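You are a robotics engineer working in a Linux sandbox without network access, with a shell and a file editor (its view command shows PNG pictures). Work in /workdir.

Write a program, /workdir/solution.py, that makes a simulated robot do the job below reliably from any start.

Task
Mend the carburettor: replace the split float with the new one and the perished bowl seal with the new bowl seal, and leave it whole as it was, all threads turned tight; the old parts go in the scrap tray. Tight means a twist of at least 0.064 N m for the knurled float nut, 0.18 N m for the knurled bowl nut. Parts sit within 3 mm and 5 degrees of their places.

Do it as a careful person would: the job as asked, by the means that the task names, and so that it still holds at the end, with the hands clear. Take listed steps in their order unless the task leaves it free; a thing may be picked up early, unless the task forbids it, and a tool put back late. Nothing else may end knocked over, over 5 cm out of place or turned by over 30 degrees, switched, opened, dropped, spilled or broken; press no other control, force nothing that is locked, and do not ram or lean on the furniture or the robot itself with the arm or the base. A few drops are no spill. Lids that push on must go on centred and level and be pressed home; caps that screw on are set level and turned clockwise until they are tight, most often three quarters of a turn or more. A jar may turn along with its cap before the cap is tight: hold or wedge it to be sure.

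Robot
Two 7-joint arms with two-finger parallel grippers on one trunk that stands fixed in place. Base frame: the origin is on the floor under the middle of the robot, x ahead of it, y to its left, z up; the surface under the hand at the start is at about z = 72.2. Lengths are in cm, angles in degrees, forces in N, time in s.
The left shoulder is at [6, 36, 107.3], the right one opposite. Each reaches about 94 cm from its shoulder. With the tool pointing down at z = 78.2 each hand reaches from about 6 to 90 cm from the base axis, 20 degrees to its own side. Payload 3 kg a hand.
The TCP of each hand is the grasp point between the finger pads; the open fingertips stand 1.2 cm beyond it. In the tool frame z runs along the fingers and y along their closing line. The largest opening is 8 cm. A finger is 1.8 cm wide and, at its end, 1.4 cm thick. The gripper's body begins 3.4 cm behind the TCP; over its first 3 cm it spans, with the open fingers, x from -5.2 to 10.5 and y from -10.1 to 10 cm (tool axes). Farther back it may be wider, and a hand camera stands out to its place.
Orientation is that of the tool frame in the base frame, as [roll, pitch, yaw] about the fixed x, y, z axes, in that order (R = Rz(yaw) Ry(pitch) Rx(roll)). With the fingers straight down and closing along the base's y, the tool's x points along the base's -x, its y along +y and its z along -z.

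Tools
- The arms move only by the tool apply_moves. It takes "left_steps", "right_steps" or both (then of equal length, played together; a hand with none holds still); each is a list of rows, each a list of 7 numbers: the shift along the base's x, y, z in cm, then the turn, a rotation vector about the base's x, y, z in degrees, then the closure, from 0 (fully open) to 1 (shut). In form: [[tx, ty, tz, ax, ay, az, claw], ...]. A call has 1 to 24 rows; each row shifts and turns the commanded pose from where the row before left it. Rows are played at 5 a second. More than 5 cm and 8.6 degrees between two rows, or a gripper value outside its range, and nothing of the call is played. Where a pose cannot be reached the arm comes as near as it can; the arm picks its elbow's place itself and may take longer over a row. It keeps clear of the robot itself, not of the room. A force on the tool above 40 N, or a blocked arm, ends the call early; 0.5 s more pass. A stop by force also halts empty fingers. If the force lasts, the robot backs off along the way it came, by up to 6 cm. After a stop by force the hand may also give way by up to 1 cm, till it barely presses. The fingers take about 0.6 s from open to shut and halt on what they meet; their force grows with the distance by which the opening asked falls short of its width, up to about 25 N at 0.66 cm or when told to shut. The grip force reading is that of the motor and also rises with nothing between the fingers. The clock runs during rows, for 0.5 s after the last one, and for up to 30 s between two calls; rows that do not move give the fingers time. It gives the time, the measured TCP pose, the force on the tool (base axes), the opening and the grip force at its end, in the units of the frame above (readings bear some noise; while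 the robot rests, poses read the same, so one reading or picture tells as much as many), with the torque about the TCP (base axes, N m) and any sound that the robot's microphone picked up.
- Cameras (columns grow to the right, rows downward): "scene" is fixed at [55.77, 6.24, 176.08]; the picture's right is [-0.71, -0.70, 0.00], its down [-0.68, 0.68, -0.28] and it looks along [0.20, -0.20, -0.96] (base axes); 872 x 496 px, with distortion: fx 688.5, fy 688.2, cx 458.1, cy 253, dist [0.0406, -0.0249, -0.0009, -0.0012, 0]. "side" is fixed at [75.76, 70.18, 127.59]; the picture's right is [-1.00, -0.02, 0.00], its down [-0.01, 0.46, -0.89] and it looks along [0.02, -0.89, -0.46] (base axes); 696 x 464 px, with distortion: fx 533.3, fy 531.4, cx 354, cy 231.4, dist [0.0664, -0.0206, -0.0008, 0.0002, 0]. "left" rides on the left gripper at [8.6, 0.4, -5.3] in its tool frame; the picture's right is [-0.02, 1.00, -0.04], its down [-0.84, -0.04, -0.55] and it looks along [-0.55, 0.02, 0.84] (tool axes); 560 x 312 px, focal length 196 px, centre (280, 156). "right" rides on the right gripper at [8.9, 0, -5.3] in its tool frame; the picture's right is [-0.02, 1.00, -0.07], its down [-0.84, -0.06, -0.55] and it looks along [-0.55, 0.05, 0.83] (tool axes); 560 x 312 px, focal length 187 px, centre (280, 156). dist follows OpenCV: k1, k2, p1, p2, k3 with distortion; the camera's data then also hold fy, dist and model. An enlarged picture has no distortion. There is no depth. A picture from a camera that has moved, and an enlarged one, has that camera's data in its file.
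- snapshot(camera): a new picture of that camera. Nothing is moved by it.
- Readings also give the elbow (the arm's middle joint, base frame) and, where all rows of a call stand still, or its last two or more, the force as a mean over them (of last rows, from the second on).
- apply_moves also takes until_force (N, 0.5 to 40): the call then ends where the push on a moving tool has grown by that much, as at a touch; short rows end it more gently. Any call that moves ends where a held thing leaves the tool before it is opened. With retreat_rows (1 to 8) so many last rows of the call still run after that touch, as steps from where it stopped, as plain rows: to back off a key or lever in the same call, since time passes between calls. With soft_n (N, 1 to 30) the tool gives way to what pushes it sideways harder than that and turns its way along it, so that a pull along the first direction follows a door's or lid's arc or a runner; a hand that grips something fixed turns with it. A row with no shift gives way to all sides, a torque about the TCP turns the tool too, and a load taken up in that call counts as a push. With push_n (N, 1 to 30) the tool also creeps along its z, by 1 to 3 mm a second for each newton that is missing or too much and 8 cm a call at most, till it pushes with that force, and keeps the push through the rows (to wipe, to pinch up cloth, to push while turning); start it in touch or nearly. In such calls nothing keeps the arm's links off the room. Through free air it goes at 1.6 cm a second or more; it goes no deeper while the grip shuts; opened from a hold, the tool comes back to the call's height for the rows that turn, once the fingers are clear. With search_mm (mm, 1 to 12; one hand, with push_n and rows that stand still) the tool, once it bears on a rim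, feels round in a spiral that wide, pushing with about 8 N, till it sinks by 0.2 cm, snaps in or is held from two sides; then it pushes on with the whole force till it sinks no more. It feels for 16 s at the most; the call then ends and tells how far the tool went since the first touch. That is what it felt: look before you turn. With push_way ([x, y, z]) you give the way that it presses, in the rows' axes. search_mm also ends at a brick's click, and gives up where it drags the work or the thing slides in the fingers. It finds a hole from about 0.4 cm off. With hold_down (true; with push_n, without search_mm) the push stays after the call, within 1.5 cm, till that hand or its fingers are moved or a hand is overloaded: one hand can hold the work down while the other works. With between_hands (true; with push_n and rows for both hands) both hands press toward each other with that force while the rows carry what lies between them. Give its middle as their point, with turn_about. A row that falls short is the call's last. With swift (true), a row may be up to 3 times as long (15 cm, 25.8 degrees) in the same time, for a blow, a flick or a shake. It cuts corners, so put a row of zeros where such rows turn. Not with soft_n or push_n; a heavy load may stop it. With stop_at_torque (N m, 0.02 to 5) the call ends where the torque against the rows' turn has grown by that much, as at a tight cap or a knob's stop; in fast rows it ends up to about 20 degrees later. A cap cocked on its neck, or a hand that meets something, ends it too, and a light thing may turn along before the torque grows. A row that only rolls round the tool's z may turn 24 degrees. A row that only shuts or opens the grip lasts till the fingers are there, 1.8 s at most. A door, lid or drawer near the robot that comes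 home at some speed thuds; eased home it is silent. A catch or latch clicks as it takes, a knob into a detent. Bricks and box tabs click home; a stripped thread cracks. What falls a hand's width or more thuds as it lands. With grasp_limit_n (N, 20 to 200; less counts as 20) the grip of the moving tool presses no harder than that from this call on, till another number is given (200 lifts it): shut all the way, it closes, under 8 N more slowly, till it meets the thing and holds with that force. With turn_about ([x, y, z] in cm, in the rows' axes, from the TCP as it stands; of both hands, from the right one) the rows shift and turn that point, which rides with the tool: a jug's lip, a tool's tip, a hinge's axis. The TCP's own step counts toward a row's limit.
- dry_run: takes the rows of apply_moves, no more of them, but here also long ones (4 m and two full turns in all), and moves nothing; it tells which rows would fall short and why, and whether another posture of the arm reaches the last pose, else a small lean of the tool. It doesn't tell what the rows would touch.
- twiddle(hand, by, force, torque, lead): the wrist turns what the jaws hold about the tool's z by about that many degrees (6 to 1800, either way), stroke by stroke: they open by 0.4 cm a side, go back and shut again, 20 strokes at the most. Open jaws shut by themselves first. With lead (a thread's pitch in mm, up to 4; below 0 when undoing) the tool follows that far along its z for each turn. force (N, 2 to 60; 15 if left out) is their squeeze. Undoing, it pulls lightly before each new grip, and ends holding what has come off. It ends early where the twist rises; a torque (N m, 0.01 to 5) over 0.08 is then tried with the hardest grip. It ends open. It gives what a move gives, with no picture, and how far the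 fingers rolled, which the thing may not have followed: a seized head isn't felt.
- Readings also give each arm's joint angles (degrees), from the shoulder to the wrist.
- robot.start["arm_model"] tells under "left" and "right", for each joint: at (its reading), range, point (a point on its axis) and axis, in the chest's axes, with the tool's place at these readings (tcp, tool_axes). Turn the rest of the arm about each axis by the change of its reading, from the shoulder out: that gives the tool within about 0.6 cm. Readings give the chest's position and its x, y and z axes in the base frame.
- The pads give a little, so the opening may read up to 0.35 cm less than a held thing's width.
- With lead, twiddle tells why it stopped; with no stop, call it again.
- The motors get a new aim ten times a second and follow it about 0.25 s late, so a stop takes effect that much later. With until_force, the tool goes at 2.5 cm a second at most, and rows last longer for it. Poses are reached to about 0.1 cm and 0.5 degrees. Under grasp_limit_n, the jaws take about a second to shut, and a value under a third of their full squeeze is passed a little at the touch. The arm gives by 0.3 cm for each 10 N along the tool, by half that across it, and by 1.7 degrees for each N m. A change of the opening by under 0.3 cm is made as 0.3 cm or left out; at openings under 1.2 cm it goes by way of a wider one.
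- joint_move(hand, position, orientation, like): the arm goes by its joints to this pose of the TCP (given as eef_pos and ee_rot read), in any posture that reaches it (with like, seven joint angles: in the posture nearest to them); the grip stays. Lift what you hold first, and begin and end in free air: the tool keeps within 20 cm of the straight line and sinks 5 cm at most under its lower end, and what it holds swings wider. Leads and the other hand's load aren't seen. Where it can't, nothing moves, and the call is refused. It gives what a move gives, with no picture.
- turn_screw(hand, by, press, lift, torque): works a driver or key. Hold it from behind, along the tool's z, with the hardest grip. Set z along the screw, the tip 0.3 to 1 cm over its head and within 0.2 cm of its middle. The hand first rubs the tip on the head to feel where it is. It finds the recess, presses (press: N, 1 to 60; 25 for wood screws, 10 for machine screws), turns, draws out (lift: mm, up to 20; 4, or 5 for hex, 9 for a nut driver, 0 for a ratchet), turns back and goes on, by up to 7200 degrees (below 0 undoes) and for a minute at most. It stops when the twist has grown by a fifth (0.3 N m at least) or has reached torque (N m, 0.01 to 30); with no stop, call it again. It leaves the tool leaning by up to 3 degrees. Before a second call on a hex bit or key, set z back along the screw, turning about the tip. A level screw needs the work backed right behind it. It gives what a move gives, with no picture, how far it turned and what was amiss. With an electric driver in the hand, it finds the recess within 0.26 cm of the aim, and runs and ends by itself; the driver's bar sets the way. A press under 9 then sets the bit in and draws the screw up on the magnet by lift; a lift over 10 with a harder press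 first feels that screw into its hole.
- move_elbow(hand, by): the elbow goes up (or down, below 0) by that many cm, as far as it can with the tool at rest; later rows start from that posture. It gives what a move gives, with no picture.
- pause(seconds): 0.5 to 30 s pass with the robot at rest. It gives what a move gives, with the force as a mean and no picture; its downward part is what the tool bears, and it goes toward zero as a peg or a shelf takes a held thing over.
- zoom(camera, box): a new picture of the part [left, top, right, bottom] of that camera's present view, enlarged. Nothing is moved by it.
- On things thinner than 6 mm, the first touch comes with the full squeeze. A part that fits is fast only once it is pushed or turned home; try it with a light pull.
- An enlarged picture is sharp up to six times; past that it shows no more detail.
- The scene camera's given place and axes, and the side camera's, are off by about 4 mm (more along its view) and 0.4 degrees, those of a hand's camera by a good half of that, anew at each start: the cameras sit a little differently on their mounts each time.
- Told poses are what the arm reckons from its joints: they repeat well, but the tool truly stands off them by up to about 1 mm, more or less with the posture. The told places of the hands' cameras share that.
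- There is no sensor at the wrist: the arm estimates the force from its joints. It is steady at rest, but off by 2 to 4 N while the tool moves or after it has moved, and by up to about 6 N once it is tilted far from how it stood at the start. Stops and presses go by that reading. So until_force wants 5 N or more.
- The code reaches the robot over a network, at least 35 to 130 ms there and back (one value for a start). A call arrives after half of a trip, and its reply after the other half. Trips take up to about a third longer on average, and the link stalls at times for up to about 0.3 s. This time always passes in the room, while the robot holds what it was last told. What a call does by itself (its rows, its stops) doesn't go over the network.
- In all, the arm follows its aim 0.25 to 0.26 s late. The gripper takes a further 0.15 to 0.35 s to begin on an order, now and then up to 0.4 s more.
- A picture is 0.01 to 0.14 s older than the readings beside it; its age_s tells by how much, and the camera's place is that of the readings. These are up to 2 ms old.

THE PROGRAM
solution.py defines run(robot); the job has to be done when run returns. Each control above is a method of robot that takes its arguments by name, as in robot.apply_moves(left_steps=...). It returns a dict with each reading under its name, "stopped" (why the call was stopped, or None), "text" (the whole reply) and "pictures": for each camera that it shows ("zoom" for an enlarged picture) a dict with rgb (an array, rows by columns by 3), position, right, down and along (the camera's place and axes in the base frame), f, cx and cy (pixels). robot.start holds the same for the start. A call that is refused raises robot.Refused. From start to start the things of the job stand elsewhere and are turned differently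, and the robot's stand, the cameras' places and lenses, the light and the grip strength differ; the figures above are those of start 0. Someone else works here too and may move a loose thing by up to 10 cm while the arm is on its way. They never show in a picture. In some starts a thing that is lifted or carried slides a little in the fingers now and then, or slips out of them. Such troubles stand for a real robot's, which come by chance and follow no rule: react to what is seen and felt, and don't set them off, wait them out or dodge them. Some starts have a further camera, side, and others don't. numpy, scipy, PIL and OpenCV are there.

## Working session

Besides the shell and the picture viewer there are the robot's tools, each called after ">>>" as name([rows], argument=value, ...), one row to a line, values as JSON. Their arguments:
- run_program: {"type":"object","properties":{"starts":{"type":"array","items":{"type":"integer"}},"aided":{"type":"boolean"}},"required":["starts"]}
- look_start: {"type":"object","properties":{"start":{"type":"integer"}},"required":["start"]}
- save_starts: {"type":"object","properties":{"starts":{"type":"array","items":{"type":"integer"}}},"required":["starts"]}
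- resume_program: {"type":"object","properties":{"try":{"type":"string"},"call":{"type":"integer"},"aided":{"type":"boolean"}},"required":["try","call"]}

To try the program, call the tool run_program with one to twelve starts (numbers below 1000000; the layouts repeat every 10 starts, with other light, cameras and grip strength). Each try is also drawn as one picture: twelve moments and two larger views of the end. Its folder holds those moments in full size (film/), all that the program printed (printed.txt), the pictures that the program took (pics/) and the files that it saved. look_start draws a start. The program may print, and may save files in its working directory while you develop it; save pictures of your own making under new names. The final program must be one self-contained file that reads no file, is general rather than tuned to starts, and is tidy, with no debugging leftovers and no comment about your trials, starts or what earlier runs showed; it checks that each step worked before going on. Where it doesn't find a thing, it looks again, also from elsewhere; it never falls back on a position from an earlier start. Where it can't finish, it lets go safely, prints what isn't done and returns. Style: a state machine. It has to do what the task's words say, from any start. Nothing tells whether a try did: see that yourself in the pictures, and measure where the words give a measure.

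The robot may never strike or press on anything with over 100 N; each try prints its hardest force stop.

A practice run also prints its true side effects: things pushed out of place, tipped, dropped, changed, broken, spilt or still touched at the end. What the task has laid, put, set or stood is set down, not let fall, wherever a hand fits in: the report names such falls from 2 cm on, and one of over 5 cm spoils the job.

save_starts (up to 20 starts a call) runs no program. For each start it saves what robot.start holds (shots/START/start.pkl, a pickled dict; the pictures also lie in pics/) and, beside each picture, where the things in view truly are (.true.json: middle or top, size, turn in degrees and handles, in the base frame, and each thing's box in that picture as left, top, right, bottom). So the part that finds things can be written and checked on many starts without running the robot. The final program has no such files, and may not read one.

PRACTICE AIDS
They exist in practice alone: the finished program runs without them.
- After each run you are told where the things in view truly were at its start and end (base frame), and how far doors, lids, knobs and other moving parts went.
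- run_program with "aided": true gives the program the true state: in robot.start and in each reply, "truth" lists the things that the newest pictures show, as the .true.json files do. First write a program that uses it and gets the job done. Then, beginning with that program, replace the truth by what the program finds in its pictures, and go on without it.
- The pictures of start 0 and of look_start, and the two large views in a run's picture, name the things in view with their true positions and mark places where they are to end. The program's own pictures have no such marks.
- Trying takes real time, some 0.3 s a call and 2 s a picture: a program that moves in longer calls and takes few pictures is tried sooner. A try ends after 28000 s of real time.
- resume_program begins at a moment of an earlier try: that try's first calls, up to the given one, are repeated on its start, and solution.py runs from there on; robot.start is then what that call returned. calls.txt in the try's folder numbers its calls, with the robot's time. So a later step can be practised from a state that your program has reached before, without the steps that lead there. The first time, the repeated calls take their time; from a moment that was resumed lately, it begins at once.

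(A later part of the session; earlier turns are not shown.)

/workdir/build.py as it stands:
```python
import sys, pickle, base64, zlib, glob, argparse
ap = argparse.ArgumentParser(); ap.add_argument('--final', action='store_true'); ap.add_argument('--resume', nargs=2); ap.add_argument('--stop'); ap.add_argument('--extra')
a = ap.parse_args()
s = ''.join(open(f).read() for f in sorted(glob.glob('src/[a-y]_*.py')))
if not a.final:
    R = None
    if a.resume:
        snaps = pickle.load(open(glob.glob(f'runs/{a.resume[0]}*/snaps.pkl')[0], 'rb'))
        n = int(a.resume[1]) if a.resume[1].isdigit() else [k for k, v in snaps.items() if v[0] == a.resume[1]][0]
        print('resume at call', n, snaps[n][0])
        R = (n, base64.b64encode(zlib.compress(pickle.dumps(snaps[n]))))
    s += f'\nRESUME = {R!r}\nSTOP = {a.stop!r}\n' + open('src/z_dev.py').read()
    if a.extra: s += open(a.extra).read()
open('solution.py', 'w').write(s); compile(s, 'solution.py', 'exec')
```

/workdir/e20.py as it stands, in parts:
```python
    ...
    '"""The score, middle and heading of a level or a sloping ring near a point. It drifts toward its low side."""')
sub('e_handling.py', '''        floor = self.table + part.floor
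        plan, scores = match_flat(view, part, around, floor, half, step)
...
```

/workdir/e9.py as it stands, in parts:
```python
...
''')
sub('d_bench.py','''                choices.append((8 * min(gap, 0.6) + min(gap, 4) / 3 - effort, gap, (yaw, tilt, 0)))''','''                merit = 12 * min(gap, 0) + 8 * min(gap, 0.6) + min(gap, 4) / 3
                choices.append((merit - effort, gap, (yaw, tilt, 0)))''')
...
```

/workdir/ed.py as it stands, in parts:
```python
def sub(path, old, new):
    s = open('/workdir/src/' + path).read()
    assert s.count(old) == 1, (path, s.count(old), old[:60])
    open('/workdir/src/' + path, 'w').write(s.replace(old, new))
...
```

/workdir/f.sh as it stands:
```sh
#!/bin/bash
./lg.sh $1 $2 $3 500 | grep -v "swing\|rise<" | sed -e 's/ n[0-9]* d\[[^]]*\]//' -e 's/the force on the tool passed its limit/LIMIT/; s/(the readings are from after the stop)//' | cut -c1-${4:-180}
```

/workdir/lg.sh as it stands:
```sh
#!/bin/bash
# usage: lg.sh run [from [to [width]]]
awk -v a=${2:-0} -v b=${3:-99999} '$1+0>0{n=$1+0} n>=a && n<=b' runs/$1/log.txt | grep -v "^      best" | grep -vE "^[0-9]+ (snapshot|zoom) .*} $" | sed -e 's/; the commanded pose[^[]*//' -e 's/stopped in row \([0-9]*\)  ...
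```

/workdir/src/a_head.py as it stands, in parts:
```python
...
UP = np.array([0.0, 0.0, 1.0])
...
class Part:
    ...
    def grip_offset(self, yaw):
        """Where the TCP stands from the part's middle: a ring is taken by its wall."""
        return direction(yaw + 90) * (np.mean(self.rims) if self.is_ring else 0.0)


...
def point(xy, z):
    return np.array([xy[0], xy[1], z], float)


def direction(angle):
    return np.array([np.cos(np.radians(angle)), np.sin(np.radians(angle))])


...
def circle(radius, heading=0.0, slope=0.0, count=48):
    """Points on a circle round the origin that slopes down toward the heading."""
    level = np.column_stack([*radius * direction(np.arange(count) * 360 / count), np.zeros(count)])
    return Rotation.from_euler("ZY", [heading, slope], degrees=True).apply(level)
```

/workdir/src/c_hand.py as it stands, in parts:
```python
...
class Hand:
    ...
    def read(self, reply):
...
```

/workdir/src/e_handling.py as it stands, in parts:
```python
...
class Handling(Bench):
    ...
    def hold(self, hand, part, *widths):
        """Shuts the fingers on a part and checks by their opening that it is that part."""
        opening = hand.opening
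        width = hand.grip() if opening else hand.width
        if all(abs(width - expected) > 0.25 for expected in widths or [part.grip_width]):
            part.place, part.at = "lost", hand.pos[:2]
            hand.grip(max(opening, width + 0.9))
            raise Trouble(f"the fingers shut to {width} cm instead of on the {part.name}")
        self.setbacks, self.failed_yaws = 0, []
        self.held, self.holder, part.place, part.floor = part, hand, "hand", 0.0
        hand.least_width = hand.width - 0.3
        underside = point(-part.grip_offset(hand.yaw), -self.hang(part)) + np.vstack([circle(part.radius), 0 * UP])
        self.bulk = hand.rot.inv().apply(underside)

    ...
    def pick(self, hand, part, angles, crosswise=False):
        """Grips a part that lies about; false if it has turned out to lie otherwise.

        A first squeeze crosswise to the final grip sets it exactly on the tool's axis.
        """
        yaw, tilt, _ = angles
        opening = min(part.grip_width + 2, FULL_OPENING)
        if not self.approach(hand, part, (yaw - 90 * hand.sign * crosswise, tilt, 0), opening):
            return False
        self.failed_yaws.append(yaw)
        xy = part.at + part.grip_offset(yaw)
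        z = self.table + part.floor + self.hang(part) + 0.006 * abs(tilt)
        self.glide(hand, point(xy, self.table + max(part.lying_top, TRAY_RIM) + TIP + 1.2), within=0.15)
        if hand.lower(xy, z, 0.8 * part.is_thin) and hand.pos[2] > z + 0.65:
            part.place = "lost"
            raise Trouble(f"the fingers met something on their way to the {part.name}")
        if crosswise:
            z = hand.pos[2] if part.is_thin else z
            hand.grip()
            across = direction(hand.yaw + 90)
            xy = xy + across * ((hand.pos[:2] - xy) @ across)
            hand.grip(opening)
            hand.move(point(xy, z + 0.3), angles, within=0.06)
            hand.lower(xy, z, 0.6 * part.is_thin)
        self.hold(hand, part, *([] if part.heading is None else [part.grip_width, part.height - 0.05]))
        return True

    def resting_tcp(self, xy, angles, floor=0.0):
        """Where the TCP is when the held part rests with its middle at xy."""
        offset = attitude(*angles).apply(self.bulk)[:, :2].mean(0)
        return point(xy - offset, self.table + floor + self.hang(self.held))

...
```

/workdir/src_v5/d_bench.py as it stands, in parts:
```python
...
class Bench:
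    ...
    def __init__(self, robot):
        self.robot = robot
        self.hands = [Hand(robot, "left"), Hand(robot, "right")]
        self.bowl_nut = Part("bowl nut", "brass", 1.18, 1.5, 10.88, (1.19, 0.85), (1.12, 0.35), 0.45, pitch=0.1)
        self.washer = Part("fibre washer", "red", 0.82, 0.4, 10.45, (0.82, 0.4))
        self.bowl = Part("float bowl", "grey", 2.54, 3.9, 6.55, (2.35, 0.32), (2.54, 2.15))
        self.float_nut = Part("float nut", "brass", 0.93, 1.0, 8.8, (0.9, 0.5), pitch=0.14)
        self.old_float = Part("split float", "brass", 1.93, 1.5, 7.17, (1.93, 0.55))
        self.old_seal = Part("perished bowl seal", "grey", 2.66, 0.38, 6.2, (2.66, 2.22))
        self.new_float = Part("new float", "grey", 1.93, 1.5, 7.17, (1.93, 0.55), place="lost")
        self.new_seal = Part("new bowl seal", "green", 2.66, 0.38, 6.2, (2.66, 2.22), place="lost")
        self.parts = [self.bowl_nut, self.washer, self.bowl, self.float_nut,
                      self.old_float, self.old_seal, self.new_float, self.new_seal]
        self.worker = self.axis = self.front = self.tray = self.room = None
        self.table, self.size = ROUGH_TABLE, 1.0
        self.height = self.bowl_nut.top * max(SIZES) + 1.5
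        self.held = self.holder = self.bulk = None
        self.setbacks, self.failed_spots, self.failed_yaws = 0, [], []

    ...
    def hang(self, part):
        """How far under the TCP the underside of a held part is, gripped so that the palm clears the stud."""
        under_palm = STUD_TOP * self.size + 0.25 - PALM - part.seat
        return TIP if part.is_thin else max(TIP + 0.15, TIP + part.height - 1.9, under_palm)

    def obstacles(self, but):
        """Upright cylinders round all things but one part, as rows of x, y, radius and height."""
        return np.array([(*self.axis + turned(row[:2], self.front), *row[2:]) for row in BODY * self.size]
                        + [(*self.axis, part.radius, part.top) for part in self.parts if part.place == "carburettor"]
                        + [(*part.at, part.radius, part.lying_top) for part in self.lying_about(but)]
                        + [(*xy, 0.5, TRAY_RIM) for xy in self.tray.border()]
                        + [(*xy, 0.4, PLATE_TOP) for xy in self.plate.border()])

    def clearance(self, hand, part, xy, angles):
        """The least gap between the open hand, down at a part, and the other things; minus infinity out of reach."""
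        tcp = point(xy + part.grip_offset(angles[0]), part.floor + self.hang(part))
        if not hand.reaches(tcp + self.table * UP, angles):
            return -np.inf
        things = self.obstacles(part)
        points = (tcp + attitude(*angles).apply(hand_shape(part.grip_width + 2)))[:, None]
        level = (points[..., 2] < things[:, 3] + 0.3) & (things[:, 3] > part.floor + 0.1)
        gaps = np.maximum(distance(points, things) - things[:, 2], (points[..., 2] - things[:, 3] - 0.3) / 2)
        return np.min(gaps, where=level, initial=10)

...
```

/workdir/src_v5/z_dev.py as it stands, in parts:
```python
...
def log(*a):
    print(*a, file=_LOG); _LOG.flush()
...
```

>>> run_program(starts=[10,11,12,14,15,18], aided=true)

```text
start 10: the program ran to its end; ended at 1180 s after 594 calls; force stops 1, the hardest at 40 N; side effects: none; picture: runs/053_start10/film.png
truly, at the start (base frame, cm): new bowl seal middle [72.4, -37.3, 72.4], turned -91.0 degrees; new float middle [78.5, -31.0, 73.0], turned -96.0 degrees; float bowl middle [71.2, -14.6, 80.7], turned -105.0 degrees; knurled bowl nut middle [71.2, -14.6, 83.9], turned 50.0 degrees; perished bowl seal middle [71.2, -14.6, 78.6], turned -105.0 degrees; carb scrap top [88.2, 11.3, 72.6], turned -113.0 degrees
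truly, at the end (base frame, cm): new bowl seal middle [71.2, -14.6, 78.6], turned -72.0 degrees; new float middle [71.2, -14.6, 80.1], turned -150.0 degrees; float bowl middle [71.2, -14.7, 80.7], turned -113.0 degrees; knurled float nut middle [71.2, -14.6, 81.5], turned -50.0 degrees; knurled bowl nut middle [71.2, -14.6, 83.8], turned -41.0 degrees; split float middle [85.0, 8.6, 73.3], turned -116.0 degrees; perished bowl seal middle [88.5, 14.5, 72.8], turned -65.0 degrees; carb scrap top [87.9, 11.5, 72.6], turned -113.0 degrees
116 Trouble in 'take off the bowl': the part slipped out of the fingers
524 Trouble in 'start the bowl nut': the bowl nut did not take its thread
The carburettor is mended, and the old parts are in the scrap tray.
real 1453

start 11: the program ran to its end; ended at 1008 s after 530 calls; force stops 1, the hardest at 41 N; side effects: none; picture: runs/053_start11/film.png
truly, at the start (base frame, cm): new bowl seal middle [79.2, -23.8, 71.6], turned -63.0 degrees; new float middle [70.2, -28.8, 72.2], turned -82.0 degrees; float bowl middle [74.6, -3.4, 80.2], turned -95.0 degrees; knurled bowl nut middle [74.6, -3.4, 83.5], turned -95.0 degrees; perished bowl seal middle [74.6, -3.4, 78.0], turned -95.0 degrees; carb scrap top [84.7, 21.9, 71.8], turned -111.0 degrees; scrap tray middle [84.7, 21.9, 72.5], turned -111.0 degrees
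truly, at the end (base frame, cm): new bowl seal middle [74.7, -3.4, 78.0], turned -30.0 degrees; new float middle [74.6, -3.4, 79.6], turned -35.0 degrees; float bowl middle [74.6, -3.4, 80.3], turned -96.0 degrees; knurled bowl nut middle [74.6, -3.4, 83.5], turned 117.0 degrees; split float middle [82.2, 18.5, 72.6], turned -84.0 degrees; perished bowl seal middle [85.6, 24.8, 72.0], turned -50.0 degrees; carb scrap top [84.8, 21.9, 71.8], turned -111.0 degrees
304 Trouble in 'fit the new float': the part slipped out of the fingers
The carburettor is mended, and the old parts are in the scrap tray.
real 1232

start 12: the program ran to its end; ended at 928 s after 483 calls; force stops 1, the hardest at 40 N; side effects: none; picture: runs/053_start12/film.png
truly, at the start (base frame, cm): new bowl seal middle [72.9, -16.9, 72.5], turned -98.0 degrees; new float middle [75.3, 0.1, 73.1], turned -109.0 degrees; float bowl middle [73.9, 9.5, 81.3], turned -87.0 degrees; fibre washer middle [73.9, 9.5, 83.5], turned -87.0 degrees; knurled bowl nut middle [73.9, 9.5, 84.7], turned -17.0 degrees; perished bowl seal middle [73.9, 9.5, 79.0], turned -87.0 degrees; carb scrap top [81.5, 40.5, 72.8], turned -74.0 degrees; scrap tray middle [81.5, 40.5, 73.5], turned -74.0 degrees
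truly, at the end (base frame, cm): new bowl seal middle [74.0, 9.4, 79.0], turned -64.0 degrees; new float middle [73.9, 9.4, 80.6], turned -95.0 degrees; float bowl middle [73.9, 9.4, 81.3], turned -88.0 degrees; fibre washer middle [73.9, 9.4, 83.5], turned -89.0 degrees; knurled bowl nut middle [73.9, 9.5, 84.5], turned 167.0 degrees; split float middle [81.5, 36.4, 73.6], turned 130.0 degrees; perished bowl seal middle [80.2, 43.4, 73.0], turned -18.0 degrees; carb scrap top [81.5, 40.5, 72.8], turned -74.0 degrees
The carburettor is mended, and the old parts are in the scrap tray.
real 1133

start 14: the program ran to its end; ended at 947 s after 481 calls; force stops 0; side effects: none; picture: runs/053_start14/film.png
truly, at the start (base frame, cm): new bowl seal middle [73.2, -4.1, 72.9], turned -104.0 degrees; new float middle [78.4, 13.4, 73.5], turned -132.0 degrees; float bowl middle [72.4, 20.6, 81.8], turned -79.0 degrees; fibre washer middle [72.4, 20.6, 84.1], turned -79.0 degrees; knurled bowl nut middle [72.4, 20.6, 85.1], turned 38.0 degrees; perished bowl seal middle [72.4, 20.6, 79.5], turned -79.0 degrees; carb scrap top [75.2, 51.0, 73.1], turned -67.0 degrees
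truly, at the end (base frame, cm): new bowl seal middle [72.5, 20.6, 79.5], turned -85.0 degrees; float bowl middle [72.5, 20.6, 81.8], turned 0.0 degrees; fibre washer middle [72.5, 20.6, 84.1], turned -81.0 degrees; knurled bowl nut middle [72.4, 20.6, 85.1], turned 95.0 degrees; split float middle [74.3, 46.9, 73.9], turned 137.0 degrees; perished bowl seal middle [72.3, 53.5, 73.3], turned 107.0 degrees; carb scrap top [75.2, 51.0, 73.1], turned -67.0 degrees
410 Trouble in 'start the bowl nut': the bowl nut did not take its thread
The carburettor is mended, and the old parts are in the scrap tray.
real 1182

start 15: the program ran to its end; ended at 1064 s after 536 calls; force stops 1, the hardest at 40 N; side effects: none; picture: runs/053_start15/film.png
truly, at the start (base frame, cm): new bowl seal middle [77.1, -29.1, 72.7], turned -109.0 degrees; new float middle [64.2, -29.9, 73.3], turned -91.0 degrees; float bowl middle [74.0, -7.5, 81.5], turned -98.0 degrees; knurled bowl nut middle [74.0, -7.5, 84.8], turned -98.0 degrees; perished bowl seal middle [74.0, -7.5, 79.3], turned -98.0 degrees; carb scrap top [88.2, 16.1, 72.9], turned -88.0 degrees
truly, at the end (base frame, cm): new bowl seal middle [74.0, -7.4, 79.3], turned -88.0 degrees; new float middle [74.0, -7.4, 80.9], turned -67.0 degrees; float bowl middle [77.3, 0.2, 75.2], turned -108.0 degrees; fibre washer middle [80.2, -40.2, 72.7], turned -123.0 degrees; knurled float nut middle [74.0, -7.5, 82.3], turned -52.0 degrees; knurled bowl nut middle [71.3, -38.2, 73.3], turned -62.0 degrees; split float middle [85.7, 12.2, 73.8], turned -73.0 degrees; perished bowl seal middle [87.1, 19.5, 73.1], turned -51.0 degrees; carb scrap top [88.1, 16.1, 72.9], turned -87.0 degrees
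372 Trouble in 'fit the bowl': the part slipped out of the fingers
426 Trouble in 'fit the bowl': the fingers shut to 2.55 cm instead of on the float bowl
453 Trouble in 'fit the bowl': the fingers shut to 2.5 cm instead of on the float bowl
484 Trouble in 'fit the bowl': the right hand touched something beside the carburettor
494 Trouble in 'fit the bowl': the left hand touched something beside the carburettor
506 Trouble in 'fit the bowl': the right hand touched something beside the carburettor
516 Trouble in 'fit the bowl': the left hand touched something beside the carburettor
526 Trouble in 'fit the bowl': the left hand touched something beside the carburettor
532 Trouble in 'fit the bowl': the left hand touched something beside the carburettor
Not done: fit the bowl, fit the fibre washer, start the bowl nut, tighten the bowl nut, take the hands away
real 1160

start 18: the program ran to its end; ended at 1055 s after 529 calls; force stops 0; side effects: none; picture: runs/053_start18/film.png
truly, at the start (base frame, cm): new bowl seal middle [68.2, -29.1, 71.7], turned -69.0 degrees; new float middle [84.3, -12.5, 72.3], turned -110.0 degrees; float bowl middle [73.8, 0.5, 80.6], turned -95.0 degrees; knurled bowl nut middle [73.8, 0.5, 83.9], turned -95.0 degrees; perished bowl seal middle [73.8, 0.5, 78.3], turned -95.0 degrees; carb scrap top [84.0, 27.1, 71.9], turned -103.0 degrees
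truly, at the end (base frame, cm): new bowl seal middle [73.9, 0.5, 78.3], turned -37.0 degrees; new float middle [73.9, 0.5, 79.9], turned -73.0 degrees; float bowl middle [73.8, 0.5, 80.6], turned -11.0 degrees; knurled bowl nut middle [73.8, 0.5, 83.9], turned 29.0 degrees; split float middle [81.2, 22.8, 72.7], turned 97.0 degrees; perished bowl seal middle [84.0, 30.4, 72.1], turned -95.0 degrees; carb scrap top [84.0, 27.1, 71.9], turned -103.0 degrees
280 Trouble in 'fit the new float': the part slipped out of the fingers
The carburettor is mended, and the old parts are in the scrap tray.
real 1304
```

```bash
cd /workdir && for r in runs/053*; do echo $r; grep -E "passed its limit|OFFSET|ONTO|feel_round" $r/log.txt | cut -c1-150; done; ./f.sh 053_start15 364 376 240
```

```text
runs/053_start10
   OFFSET new float [0.05, 0.24]
317 605.5 feel_round<lower_onto_stud<_o R n2 d[0.0, 0.0, 0.0] o0.0 {'push_n': 8, 'search_mm': 3} p [71.13, -14.61, 80.86] a [18.1, 0.3, 0.0] F [1.8, -
   ONTO new float -0.05
   OFFSET float nut [-0.12, 0.21]
   ONTO float nut 0.01
   OFFSET float bowl [-0.0, -0.16]
   ONTO float bowl -0.02
   OFFSET fibre washer [-0.13, -0.26]
498 968.1 feel_round<lower_onto_stud<_o R n2 d[0.0, 0.0, 0.0] o0.0 {'push_n': 8, 'search_mm': 3} p [71.16, -14.7, 83.86] a [17.8, -0.0, -0.0] F [0.4, 
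   ONTO fibre washer 0.03
   OFFSET bowl nut [0.26, 0.05]
   ONTO bowl nut 0.15
   ONTO bowl nut -0.04
runs/053_start11
290 531.8 feel<press_seal R n14 d[-0.16, -0.09, -1.69] o4.8 {'until_force': 29} p [74.72, -3.17, 79.66] a [123.8, -35.6, 0.2] F [-3.7, -1.4, 5.8] w 4.
   OFFSET new float [0.22, -0.17]
   ONTO new float 0.02
   OFFSET float nut [0.14, -0.09]
   ONTO float nut 0.07
   OFFSET float bowl [0.06, -0.26]
423 809.8 feel_round<lower_onto_stud<_o R n2 d[0.0, 0.0, 0.0] o0.0 {'push_n': 8, 'search_mm': 3} p [74.58, -3.44, 81.52] a [25.5, 0.2, 0.2] F [-1.9, -
   ONTO float bowl 0.03
   OFFSET fibre washer [-0.21, 0.14]
450 857.3 feel_round<lower_onto_stud<_o R n2 d[0.0, 0.0, 0.0] o0.0 {'push_n': 8, 'search_mm': 3} p [74.57, -3.45, 83.43] a [25.6, 0.2, 0.0] F [0.7, 1.
   ONTO fibre washer 0.05
   OFFSET bowl nut [0.08, -0.22]
   ONTO bowl nut 0.18
runs/053_start12
   OFFSET new float [0.22, -0.19]
288 533.8 feel_round<lower_onto_stud<_o L n2 d[0.0, 0.0, 0.0] o0.0 {'push_n': 8, 'search_mm': 3} p [73.89, 9.37, 81.61] a [-21.4, 0.1, 0.1] F [1.1, 1.
   ONTO new float -0.14
   OFFSET float nut [0.15, -0.05]
313 575.9 feel<lower<lower_onto_stud L n10 d[0.01, 0.01, -1.45] o0.0 {'until_force': 5.0} p [73.87, 9.41, 83.86] a [76.6, -0.1, 0.6] F [0.5, 1.8, 0.4]
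   ONTO float nut -0.21
   OFFSET float bowl [0.07, -0.14]
380 712.1 feel_round<lower_onto_stud<_o L n2 d[0.0, 0.0, 0.0] o0.0 {'push_n': 8, 'search_mm': 3} p [73.92, 9.42, 82.75] a [-21.8, -0.2, -0.2] F [-0.5,
   ONTO float bowl 0.02
   OFFSET fibre washer [0.14, -0.12]
408 756.1 feel_round<lower_onto_stud<_o L n2 d[0.0, 0.0, 0.0] o0.0 {'push_n': 8, 'search_mm': 3} p [73.89, 9.39, 84.55] a [-21.7, 0.1, 0.0] F [-0.7, 0
   ONTO fibre washer -0.09
   OFFSET bowl nut [-0.08, -0.17]
   ONTO bowl nut -0.14
runs/053_start14
   OFFSET new float [-0.16, -0.04]
   ONTO new float 0.02
   OFFSET float nut [-0.14, 0.26]
   ONTO float nut -0.16
   OFFSET float bowl [-0.18, -0.14]
356 706.8 feel_round<lower_onto_stud<_o L n2 d[0.0, 0.0, 0.0] o0.0 {'push_n': 8, 'search_mm': 3} p [72.54, 20.68, 83.24] a [-12.8, 0.2, 0.1] F [-3.9, 
   ONTO float bowl 0.07
   OFFSET fibre washer [0.11, -0.15]
382 750.4 feel_round<lower_onto_stud<_o L n2 d[0.0, 0.0, 0.0] o0.0 {'push_n': 8, 'search_mm': 3} p [72.49, 20.61, 85.06] a [-12.9, -0.0, -0.1] F [0.6,
   ONTO fibre washer -0.01
   OFFSET bowl nut [0.22, 0.11]
   ONTO bowl nut 0.2
   ONTO bowl nut -0.28
runs/053_start15
   OFFSET new float [0.09, 0.27]
287 549.6 feel_round<lower_onto_stud<_o R n2 d[0.0, 0.0, 0.0] o0.0 {'push_n': 8, 'search_mm': 3} p [73.95, -7.41, 81.76] a [22.7, 0.3, -0.1] F [-0.5, 
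   ONTO new float -0.09
   OFFSET float nut [-0.25, -0.16]
   ONTO float nut -0.23
   OFFSET float bowl [0.08, 0.14]
533 1056.1 feel<recover<let_go L n8 d[0.0, 0.0, 3.0] o7.3 {'until_force': 20} p [77.48, 0.48, 81.5] a [-19.9, 20.5, -0.9] F [-2.0, -0.5, 2.5] w 7.28 g
runs/053_start18
   OFFSET new float [-0.0, -0.16]
324 596.7 feel_round<lower_onto_stud<_o L n2 d[0.0, 0.0, 0.0] o0.0 {'push_n': 8, 'search_mm': 3} p [73.89, 0.59, 81.45] a [-27.8, -0.3, 0.0] F [1.9, -
327 606.5 feel_round<lower_onto_stud<_o L n2 d[0.0, 0.0, 0.0] o0.0 {'push_n': 8, 'search_mm': 3} p [73.86, 0.61, 81.44] a [-28.0, -0.0, 0.0] F [2.5, -
   ONTO new float 0.41
   OFFSET float nut [-0.19, -0.18]
   ONTO float nut 0.08
   OFFSET float bowl [-0.15, 0.16]
423 831.4 feel_round<lower_onto_stud<_o L n2 d[0.0, 0.0, 0.0] o0.0 {'push_n': 8, 'search_mm': 3} p [73.88, 0.55, 82.06] a [-27.9, -0.1, 0.0] F [1.7, -
   ONTO float bowl 0.07
   OFFSET fibre washer [0.28, 0.05]
453 880.2 feel_round<lower_onto_stud<_o L n2 d[0.0, 0.0, 0.0] o0.0 {'push_n': 8, 'search_mm': 3} p [73.77, 0.5, 83.93] a [-27.8, -0.0, -0.1] F [1.6, -
   ONTO fibre washer 0.04
   OFFSET bowl nut [-0.21, -0.08]
   ONTO bowl nut 0.02
364 grip<pick<fetch R o0.0  p [66.64,9.88,75.96] a [-53.2,-0.1,0] F [0.7,-0.5,0.9] w 5.28   [float bowl [66.7,9.9,74.6] t0 y-84]
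365 grip<pick<fetch R o7.3  p [66.64,9.88,75.96] a [-53.2,-0.1,0] F [0.7,-0.3,0.8] w 7.28  
366 move<pick<fetch R o7.3  p [66.6,9.87,76.17] a [37.2,0.1,-0] F [0.2,-0.6,-1] w 7.28  
367 move<pick<fetch R o7.3  p [66.61,9.83,76.12] a [37,0.1,0.1] F [0.2,-0.8,-0.3] w 7.28  
368 move<pick<fetch R o7.3  p [66.62,9.84,76.23] a [37,0.1,0.1] F [0.3,-0.9,-1] w 7.28  
369 feel<lower<pick R o7.3 uf5.0 p [66.71,9.83,75.9] a [37,0.1,0.1] F [0.5,-1.4,-0.1] w 7.28  
370 grip<hold<pick R o0.0  p [66.71,9.84,75.88] a [36.9,-0.1,-0.2] F [0.7,-1,-1.1] w 5.25   [float bowl [66.7,9.8,74.6] t0 y-85]
371 move<glide<travel R o0.0  p [66.67,9.81,78.28] a [36.9,-0.1,-0.2] F [2.4,-0.7,-2.1] w 5.25   [float bowl [66.7,9.8,77] t0 y-85]
372 travel<lower_onto_stud<_o R o0.0  p [73.49,-5.95,89.45] a [24,-0,0.2] F [0.7,-0.9,0.2] w 0.0 heard: thud | r7 the held thing left the tool[float bowl [76.2,9.4,75.3] t94 y86]
!!!!! TROUBLE fit the bowl the part slipped out of the fingers
373 grip<release<recover R o0.9  p [73.48,-5.92,89.41] a [24,-0.1,0.2] F [0.7,-1.3,0.3] w 1.0   [float bowl [75.1,3,75.2] t90 y-108]
374 feel<recover R o0.9 uf20 p [73.46,-5.93,92.45] a [24,-0.1,0.2] F [0,-1.2,-1.1] w 1.0   [float bowl [74.4,1.2,75.2] t90 y-108]
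===== fit the bowl call 374 axis [73.93,-7.48] table 72.49 size 1.056 front 172.0 real 850
375 travel<straddle<search_carburettor R o7.6  p [73.96,-7.47,90.03] a [112.9,-0.1,-0.1] F [1.1,1.2,0] w 7.65  
376 move<straddle<search_carburettor R o7.6  p [73.91,-7.51,87.99] a [112.8,-0.1,-0.2] F [1.7,-1.3,0.7] w 7.65  
```

View /workdir/runs/053_start15/film.png

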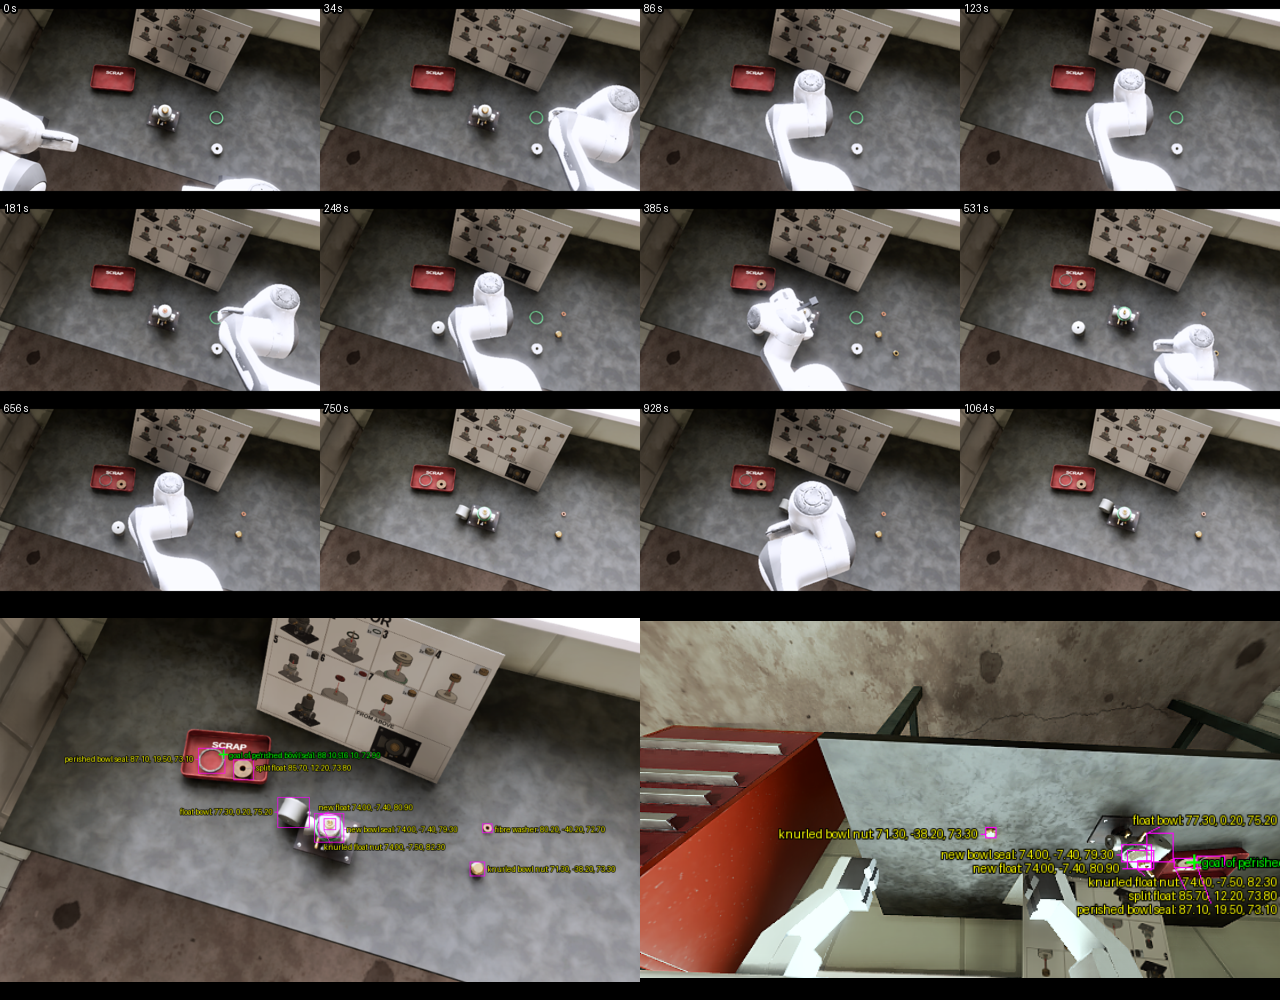

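```bash
cd /workdir && ./f.sh 053_start15 376 536 215 | grep -E "SPOT|TROUBLE|grip|feel<glide|feel<lower|float bowl \[" | cut -c1-215
```

```text
377 feel<lower<straddle R o7.6 uf5.0 p [73.92,-7.43,82.99] a [112.8,-0.1,-0.1] F [1.8,0.5,0.8] w 7.65  
378 grip<search_carburettor<locate R o0.0  p [73.91,-7.44,83] a [112.8,-0.1,-0.1] F [0.8,0.1,0.7] w 1.85  
379 grip<search_carburettor<locate R o6.5  p [73.91,-7.44,83.01] a [112.8,-0.1,-0.1] F [1.8,0.5,0.5] w 6.42  
  SPOT float bowl 0.56 table [74.46,1.1] floor 0.0  160
  SPOT float bowl 0.54 tray [87.63,18.79] floor 0.4  None
  SPOT float bowl 0.3 lost [90.08,-26.81] floor 0.0  None
  SPOT float bowl 0.73 table [74.74,1.28] floor 0.0  160
  SPOT float bowl 0.79 table [74.74,1.14] floor 0.0  160
423 feel<glide<pick L o7.3 uf12 p [74.82,1.14,80.33] a [-109.8,-0,-0.1] F [0.5,-1.7,3.1] w 7.28  
424 feel<lower<pick L o7.3 uf5.0 p [74.71,1.14,75.93] a [-109.8,-0.1,-0.1] F [-0.5,-1.7,1.9] w 7.28  
425 grip<hold<pick L o0.0  p [74.71,1.13,75.93] a [-109.8,-0,-0.1] F [-0.5,-1.7,2] w 2.55   [float bowl [75.5,0.5,75.3] t95 y-79]
426 grip<hold<pick L o7.3  p [74.7,1.13,75.93] a [-109.8,-0,-0.1] F [-0.4,-1.7,2] w 7.3   [float bowl [75.8,0.5,75.2] t90 y-107]
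!!!!! TROUBLE fit the bowl the fingers shut to 2.55 cm instead of on the float bowl
428 feel<glide<rise L o7.3 uf12 p [74.71,1.14,90.05] a [-109.8,-0,-0.1] F [-1.9,-0.2,3] w 7.3  
435 feel<lower<straddle R o7.6 uf5.0 p [73.96,-7.44,82.72] a [22.8,0.1,0.1] F [0.4,0.1,0.9] w 7.6  
436 grip<search_carburettor<locate R o0.0  p [73.97,-7.43,82.73] a [22.8,0.1,0.1] F [0.5,0,0.7] w 3.88   [new float [74,-7.4,80.9] t0 y-82]
437 grip<search_carburettor<locate R o6.5  p [73.97,-7.43,82.73] a [22.8,0.1,0.1] F [0.4,0,0.6] w 6.47  
  SPOT float bowl 0.67 table [76.09,0.57] floor 0.0  160
  SPOT float bowl 0.75 table [76.09,0.57] floor 0.0  160
450 feel<glide<pick L o7.3 uf12 p [76.15,0.63,80.28] a [-109.7,10.4,0] F [-0.2,-0.2,2.7] w 7.3  
451 feel<lower<pick L o7.3 uf5.0 p [76.11,0.65,75.91] a [-109.7,10.4,0] F [0.5,-0.9,2.3] w 7.3  
452 grip<hold<pick L o0.0  p [76.12,0.65,76] a [-109.7,10.4,0] F [0.8,-0.9,3.2] w 2.5   [float bowl [77,0.2,75.3] t96 y-80]
453 grip<hold<pick L o7.3  p [76.1,0.66,75.97] a [-109.7,10.4,0] F [0.2,-0.5,1.8] w 7.28   [float bowl [77.3,0.2,75.2] t90 y-108]
!!!!! TROUBLE fit the bowl the fingers shut to 2.5 cm instead of on the float bowl
455 feel<glide<rise L o7.3 uf12 p [76.13,0.67,89.99] a [-109.7,10.4,0] F [0.9,0.2,1.8] w 7.28  
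461 feel<lower<straddle R o7.6 uf5.0 p [73.94,-7.5,82.76] a [67.8,-0.2,-0.1] F [-0.7,-1.7,0.8] w 7.58  
462 grip<search_carburettor<locate R o0.0  p [73.94,-7.51,82.76] a [67.8,-0.2,-0.1] F [-0.9,-1.8,0.8] w 3.88   [new float [74,-7.4,80.9] t0 y-67]
463 grip<search_carburettor<locate R o6.5  p [73.94,-7.5,82.76] a [67.8,-0.2,-0.1] F [-0.8,-1.8,0.8] w 6.47  
  SPOT float bowl 0.74 table [77.4,-0.12] floor 0.0  160
  SPOT float bowl 0.51 table [77.4,0.16] floor 0.0  160
484 feel<glide<pick R o7.3 uf12 p [77.41,0.13,81.47] a [160.1,-26.2,0.6] F [0.1,-1.2,-0.5] w 7.28 r20 TOUCH
!!!!! TROUBLE fit the bowl the right hand touched something beside the carburettor
486 feel<glide<rise R o7.3 uf12 p [77.4,0.32,90.14] a [160.1,-26.2,0.4] F [-1,-0.2,-3.7] w 7.28  
  SPOT float bowl 0.74 table [77.4,-0.12] floor 0.0  160
494 feel<glide<pick L o7.3 uf12 p [77.46,-0.01,81.51] a [159.9,-26.4,0.8] F [-2.6,0.5,3.2] w 7.28 r20 TOUCH
!!!!! TROUBLE fit the bowl the left hand touched something beside the carburettor
496 feel<glide<rise L o7.3 uf12 p [77.35,-0.12,90.05] a [160.2,-26.1,0.2] F [-1,-0.4,2.7] w 7.28  
  SPOT float bowl 0.57 table [77.38,0.11] floor 0.0  160
506 feel<glide<pick R o7.3 uf12 p [77.35,0.01,81.42] a [-19.8,29.9,-0.5] F [0.9,-0.3,0] w 7.28 r20 TOUCH
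!!!!! TROUBLE fit the bowl the right hand touched something beside the carburettor
508 feel<glide<rise R o7.3 uf12 p [77.35,-0.04,90.12] a [-19.9,29.9,-0.2] F [0.7,-1.6,-3.5] w 7.28  
  SPOT float bowl 0.7 table [77.38,-0.1] floor 0.0  160
516 feel<glide<pick L o7.3 uf12 p [77.4,-0.15,81.51] a [160.3,-26,1] F [-0.4,-1.1,1.1] w 7.28 r20 TOUCH
!!!!! TROUBLE fit the bowl the left hand touched something beside the carburettor
518 feel<glide<rise L o7.3 uf12 p [77.42,-0.1,90.11] a [160.4,-25.9,0.5] F [-1.6,0.6,1.4] w 7.28  
  SPOT float bowl 0.55 table [77.26,0.43] floor 0.0  160
526 feel<glide<pick L o7.3 uf12 p [77.26,0.36,81.26] a [-20.1,29.9,-0.8] F [-2.7,-1.1,4.7] w 7.28 r20 TOUCH
!!!!! TROUBLE fit the bowl the left hand touched something beside the carburettor
528 feel<glide<rise L o7.3 uf12 p [77.2,0.38,90.1] a [-20.4,29.8,-0.2] F [-1.1,-0.6,2.5] w 7.28  
  SPOT float bowl 0.73 table [77.33,0.43] floor 0.0  160
532 feel<glide<pick L o7.3 uf12 p [77.39,0.48,81.57] a [-19.9,20.4,-1.2] F [-1.9,-0.2,2.5] w 7.28 r20 TOUCH
!!!!! TROUBLE fit the bowl the left hand touched something beside the carburettor
534 feel<glide<rise L o7.3 uf12 p [77.46,0.43,90.15] a [-19.9,20.4,-0.9] F [-1.3,0.7,1.1] w 7.28  
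```

```bash
cd /workdir && cat > e21.py <<'EOF'
from ed import *
sub('d_bench.py', '''    def obstacles(self, but):''', '''    def grip_height(self, part, yaw):
        """The hang of a part as it lies. The bowl on its side can be taken by its ends only high up, at its rim."""
        by_ends = part is self.bowl and part.heading is not None and abs(direction(yaw - part.heading)[1]) > 0.7
        return 2 * part.radius - 0.5 if by_ends else self.hang(part)

    def obstacles(self, but):''')
sub('d_bench.py', "part.floor + self.hang(part))", "part.floor + self.grip_height(part, angles[0]))")
sub('d_bench.py', "self.held = self.holder = self.bulk = None", "self.held = self.holder = self.held_at = self.bulk = None")
sub('e_handling.py', '''        underside = point(-part.grip_offset(hand.yaw), -self.hang(part)) + np.vstack([circle(part.radius), 0 * UP])
''', '''        self.held_at = self.grip_height(part, hand.yaw)
        underside = point(-part.grip_offset(hand.yaw), -self.held_at) + np.vstack([circle(part.radius), 0 * UP])
''')
sub('e_handling.py', "z = self.table + part.floor + self.hang(part) + 0.006 * abs(tilt)", "z = self.table + part.floor + self.grip_height(part, yaw) + 0.006 * abs(tilt)")
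sub('e_handling.py', "self.table + floor + self.hang(self.held))", "self.table + floor + self.held_at)")
EOF
python3 e21.py && python3 build.py --resume 053_start15 374 --stop "fit the fibre washer"
```

```text
resume at call 374 fit the bowl
```

>>> resume_program(try="053_start15", call=374, aided=true)

```text
start 15: the program ran to its end; ended at 1056 s after 205 calls; force stops 0; side effects: none; picture: runs/054_start15/film.png
truly, at the start (base frame, cm): new bowl seal middle [77.1, -29.1, 72.7], turned -109.0 degrees; new float middle [64.2, -29.9, 73.3], turned -91.0 degrees; float bowl middle [74.0, -7.5, 81.5], turned -98.0 degrees; knurled bowl nut middle [74.0, -7.5, 84.8], turned -98.0 degrees; perished bowl seal middle [74.0, -7.5, 79.3], turned -98.0 degrees; carb scrap top [88.2, 16.1, 72.9], turned -88.0 degrees
truly, at the end (base frame, cm): new bowl seal middle [74.0, -7.5, 79.3], turned -87.0 degrees; new float middle [73.9, -7.4, 80.9], turned -82.0 degrees; float bowl middle [74.0, -7.5, 81.5], turned -102.0 degrees; fibre washer middle [80.2, -40.2, 72.7], turned -123.0 degrees; knurled bowl nut middle [71.3, -38.2, 73.3], turned -62.0 degrees; split float middle [85.7, 12.2, 73.8], turned -73.0 degrees; perished bowl seal middle [87.1, 19.5, 73.1], turned -51.0 degrees; carb scrap top [88.1, 16.1, 72.9], turned -87.0 degrees; leaflet middle [104.0, -11.4, 86.0], turned -107.0 degrees; scrap tray middle [88.1, 16.1, 73.7], turned -87.0 degrees
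539 Trouble in 'fit the bowl': the part slipped out of the fingers
real 1163
```

```bash
cd /workdir && ./f.sh 054_start15 376 600 215 | grep -E "SPOT|TROUBLE|grip<hold|grip<rel|set_down" | cut -c1-200
```

```text
  SPOT float bowl 0.55 table [74.53,1.06] floor 0.0  160
  SPOT float bowl 0.54 tray [87.69,18.69] floor 0.4  None
  SPOT float bowl 0.29 lost [90.08,-26.81] floor 0.0  None
  SPOT float bowl 0.72 table [74.74,1.28] floor 0.0  160
  SPOT float bowl 0.77 table [74.81,1.21] floor 0.0  160
428 grip<hold<pick L o0.0  p [74.93,1.18,77.36] a [-109.8,-0.1,0.2] F [1.5,-1.5,2.9] w 4.1   [float bowl [74.8,1,75.2] t90 y-110]
430 travel<set_down<put_aside L o0.0  p [75.22,29.77,79.82] a [-5.5,0.1,-0.1] F [-0.9,-1.7,2] w 4.1   [float bowl [75.5,29.7,77.7] t90 y-6]
432 feel<lower<set_down L o0.0 uf5.0 p [75.27,29.87,77.36] a [-5.5,0.1,0] F [0.1,0.2,0.8] w 4.1 r7 TOUCH[float bowl [75.5,29.9,75.2] t90 y-6]
433 grip<release<put_aside L o5.0  p [75.18,29.88,77.33] a [-5.5,0.2,-0.4] F [0.7,0.7,0.8] w 5.0   [float bowl [75.8,29.8,75.2] t90 y-6]
  SPOT float bowl 0.61 table [75.69,30.12] floor 0.0  80
  SPOT float bowl 0.65 table [76.11,30.05] floor 0.0  80
446 grip<hold<tip_over L o0.0  p [76.13,30.22,75.33] a [-100.1,23,-0.1] F [-0.9,0.5,3.2] w 5.3   [float bowl [76.1,29.8,75.2] t90 y-9]
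451 grip<release<tip_over L o6.2  p [76.04,29.75,75.82] a [-99.6,-44.6,0] F [0.5,-1.6,2.1] w 6.2  
  SPOT float bowl 0.92 table [76.39,29] floor 0.0 U None
  SPOT float bowl 0.92 table [76.39,29.07] floor 0.0 U None
462 grip<hold<tip_over L o0.0  p [76.45,29.3,74.9] a [-95.9,23.1,0] F [-0.7,0.5,1.7] w 5.3   [float bowl [76.4,28.9,74.6] t180 y75]
467 grip<release<tip_over L o6.2  p [76.42,28.83,76.13] a [-95.9,-44.9,0.1] F [-0.6,0.1,3.2] w 6.2   [float bowl [76.5,27.8,75.2] t90 y-4]
  SPOT float bowl 0.72 table [76.81,27.74] floor 0.0  90
  SPOT float bowl 0.62 table [76.34,28.05] floor 0.0  90
480 grip<hold<pick L o0.0  p [76.37,28.06,77.39] a [0,0.4,-0.1] F [0.5,-0.6,1.5] w 4.08   [float bowl [76.5,28,75.2] t92 y13]
482 travel<set_down<put_aside L o0.0  p [75.27,29.72,79.76] a [-5,-0.1,-0.1] F [-0.6,-1.6,3.5] w 4.08   [float bowl [75.3,29.6,77.6] t92 y7]
484 feel<lower<set_down L o0.0 uf5.0 p [75.32,29.8,77.42] a [-4.9,-0.1,0] F [-0.5,-1.4,2.9] w 4.08 r7 TOUCH[float bowl [75.4,29.7,75.2] t92 y7]
485 grip<release<put_aside L o5.0  p [75.22,29.8,77.4] a [-4.9,-0.1,0] F [-0.8,-0.8,2.8] w 4.97   [float bowl [75.2,29.5,75.2] t90 y-5]
  SPOT float bowl 0.6 table [75.1,29.76] floor 0.0  90
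  SPOT float bowl 0.67 table [75.59,29.55] floor 0.0  90
498 grip<hold<tip_over L o0.0  p [75.54,29.66,75.58] a [-89.8,23.1,-0] F [-0.5,1.5,3.8] w 5.25   [float bowl [75.5,29.5,75.2] t90 y-1]
503 grip<release<tip_over L o6.2  p [75.61,29.27,75.72] a [-90,-45,0.1] F [-0.4,-0.7,2.5] w 6.15   [float bowl [75.6,28.8,74.6] t0 y-69]
  SPOT float bowl 0.94 table [75.87,28.99] floor 0.0  None
  SPOT float bowl 0.97 table [75.45,28.99] floor 0.0  None
513 grip<hold<pick L o0.0  p [75.43,28.99,75.9] a [-5.6,-0.1,-0.2] F [0.2,-0.6,3.3] w 5.3   [float bowl [75.6,29,74.6] t0 y-68]
515 travel<set_down<put_aside L o0.0  p [66.77,9.9,78.27] a [-23.2,-0.2,0.3] F [-0.2,-1.2,1.3] w 5.3   [float bowl [66.9,9.9,76.9] t1 y-86]
517 feel<lower<set_down L o0.0 uf5.0 p [66.69,9.74,75.89] a [-23.2,-0.2,0.2] F [-0.5,0.1,2.6] w 5.3 r7 TOUCH[float bowl [66.8,9.7,74.6] t0 y-86]
518 grip<release<put_aside L o6.2  p [66.69,9.74,75.9] a [-23.2,-0.2,0.2] F [-0.5,0.1,2.6] w 6.2  
  SPOT float bowl 0.96 table [66.77,10.03] floor 0.0  None
  SPOT float bowl 0.91 table [66.77,9.68] floor 0.0  None
538 grip<hold<pick R o0.0  p [66.76,9.72,75.93] a [37,-0.1,-0.1] F [1.1,-1,0.7] w 5.25  
!!!!! TROUBLE fit the bowl the part slipped out of the fingers
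540 grip<release<recover R o5.2  p [66.76,9.69,78.32] a [37,-0.1,-0.1] F [0.9,-1.6,-2.7] w 5.15  
  SPOT float bowl 0.97 table [66.74,10.17] floor 0.0  None
  SPOT float bowl 0.86 table [66.81,9.82] floor 0.0  None
562 grip<hold<pick R o0.0  p [66.79,9.81,75.91] a [36.9,-0.2,-0] F [-0.1,-0.2,0.3] w 5.25   [float bowl [66.8,9.8,74.6] t0 y-88]
572 grip<release<slip_on R o6.2  p [73.98,-7.46,82.85] a [22.7,-0.2,-0.1] F [1.1,-0.9,1] w 6.15  
```

```bash
cd /workdir && python3 build.py && cat > chk.py <<'EOF'
import sys, glob, re
for r in sorted(glob.glob(f'runs/{sys.argv[1]}_*')):
    try: L = open(r + '/log.txt').read().split('\n')
    except FileNotFoundError: continue
    for l in L:
        if 'passed its limit' in l and not l.startswith('!!!') or 'the force on the tool passed' in l and not l.startswith('!!!'):
            print(r[5:], ' '.join(l.split()[:4]), re.findall(r'limit at \d+ N', l))
EOF
ls runs/054_start15; grep -c . runs/054_start15/calls.txt; grep -i "limit" runs/053_start10/calls.txt | head -3 | cut -c1-300
```

```text
calls.txt
film
film.png
log.txt
pics
printed.txt
snaps.pkl
solution.py
views.pkl
579
```

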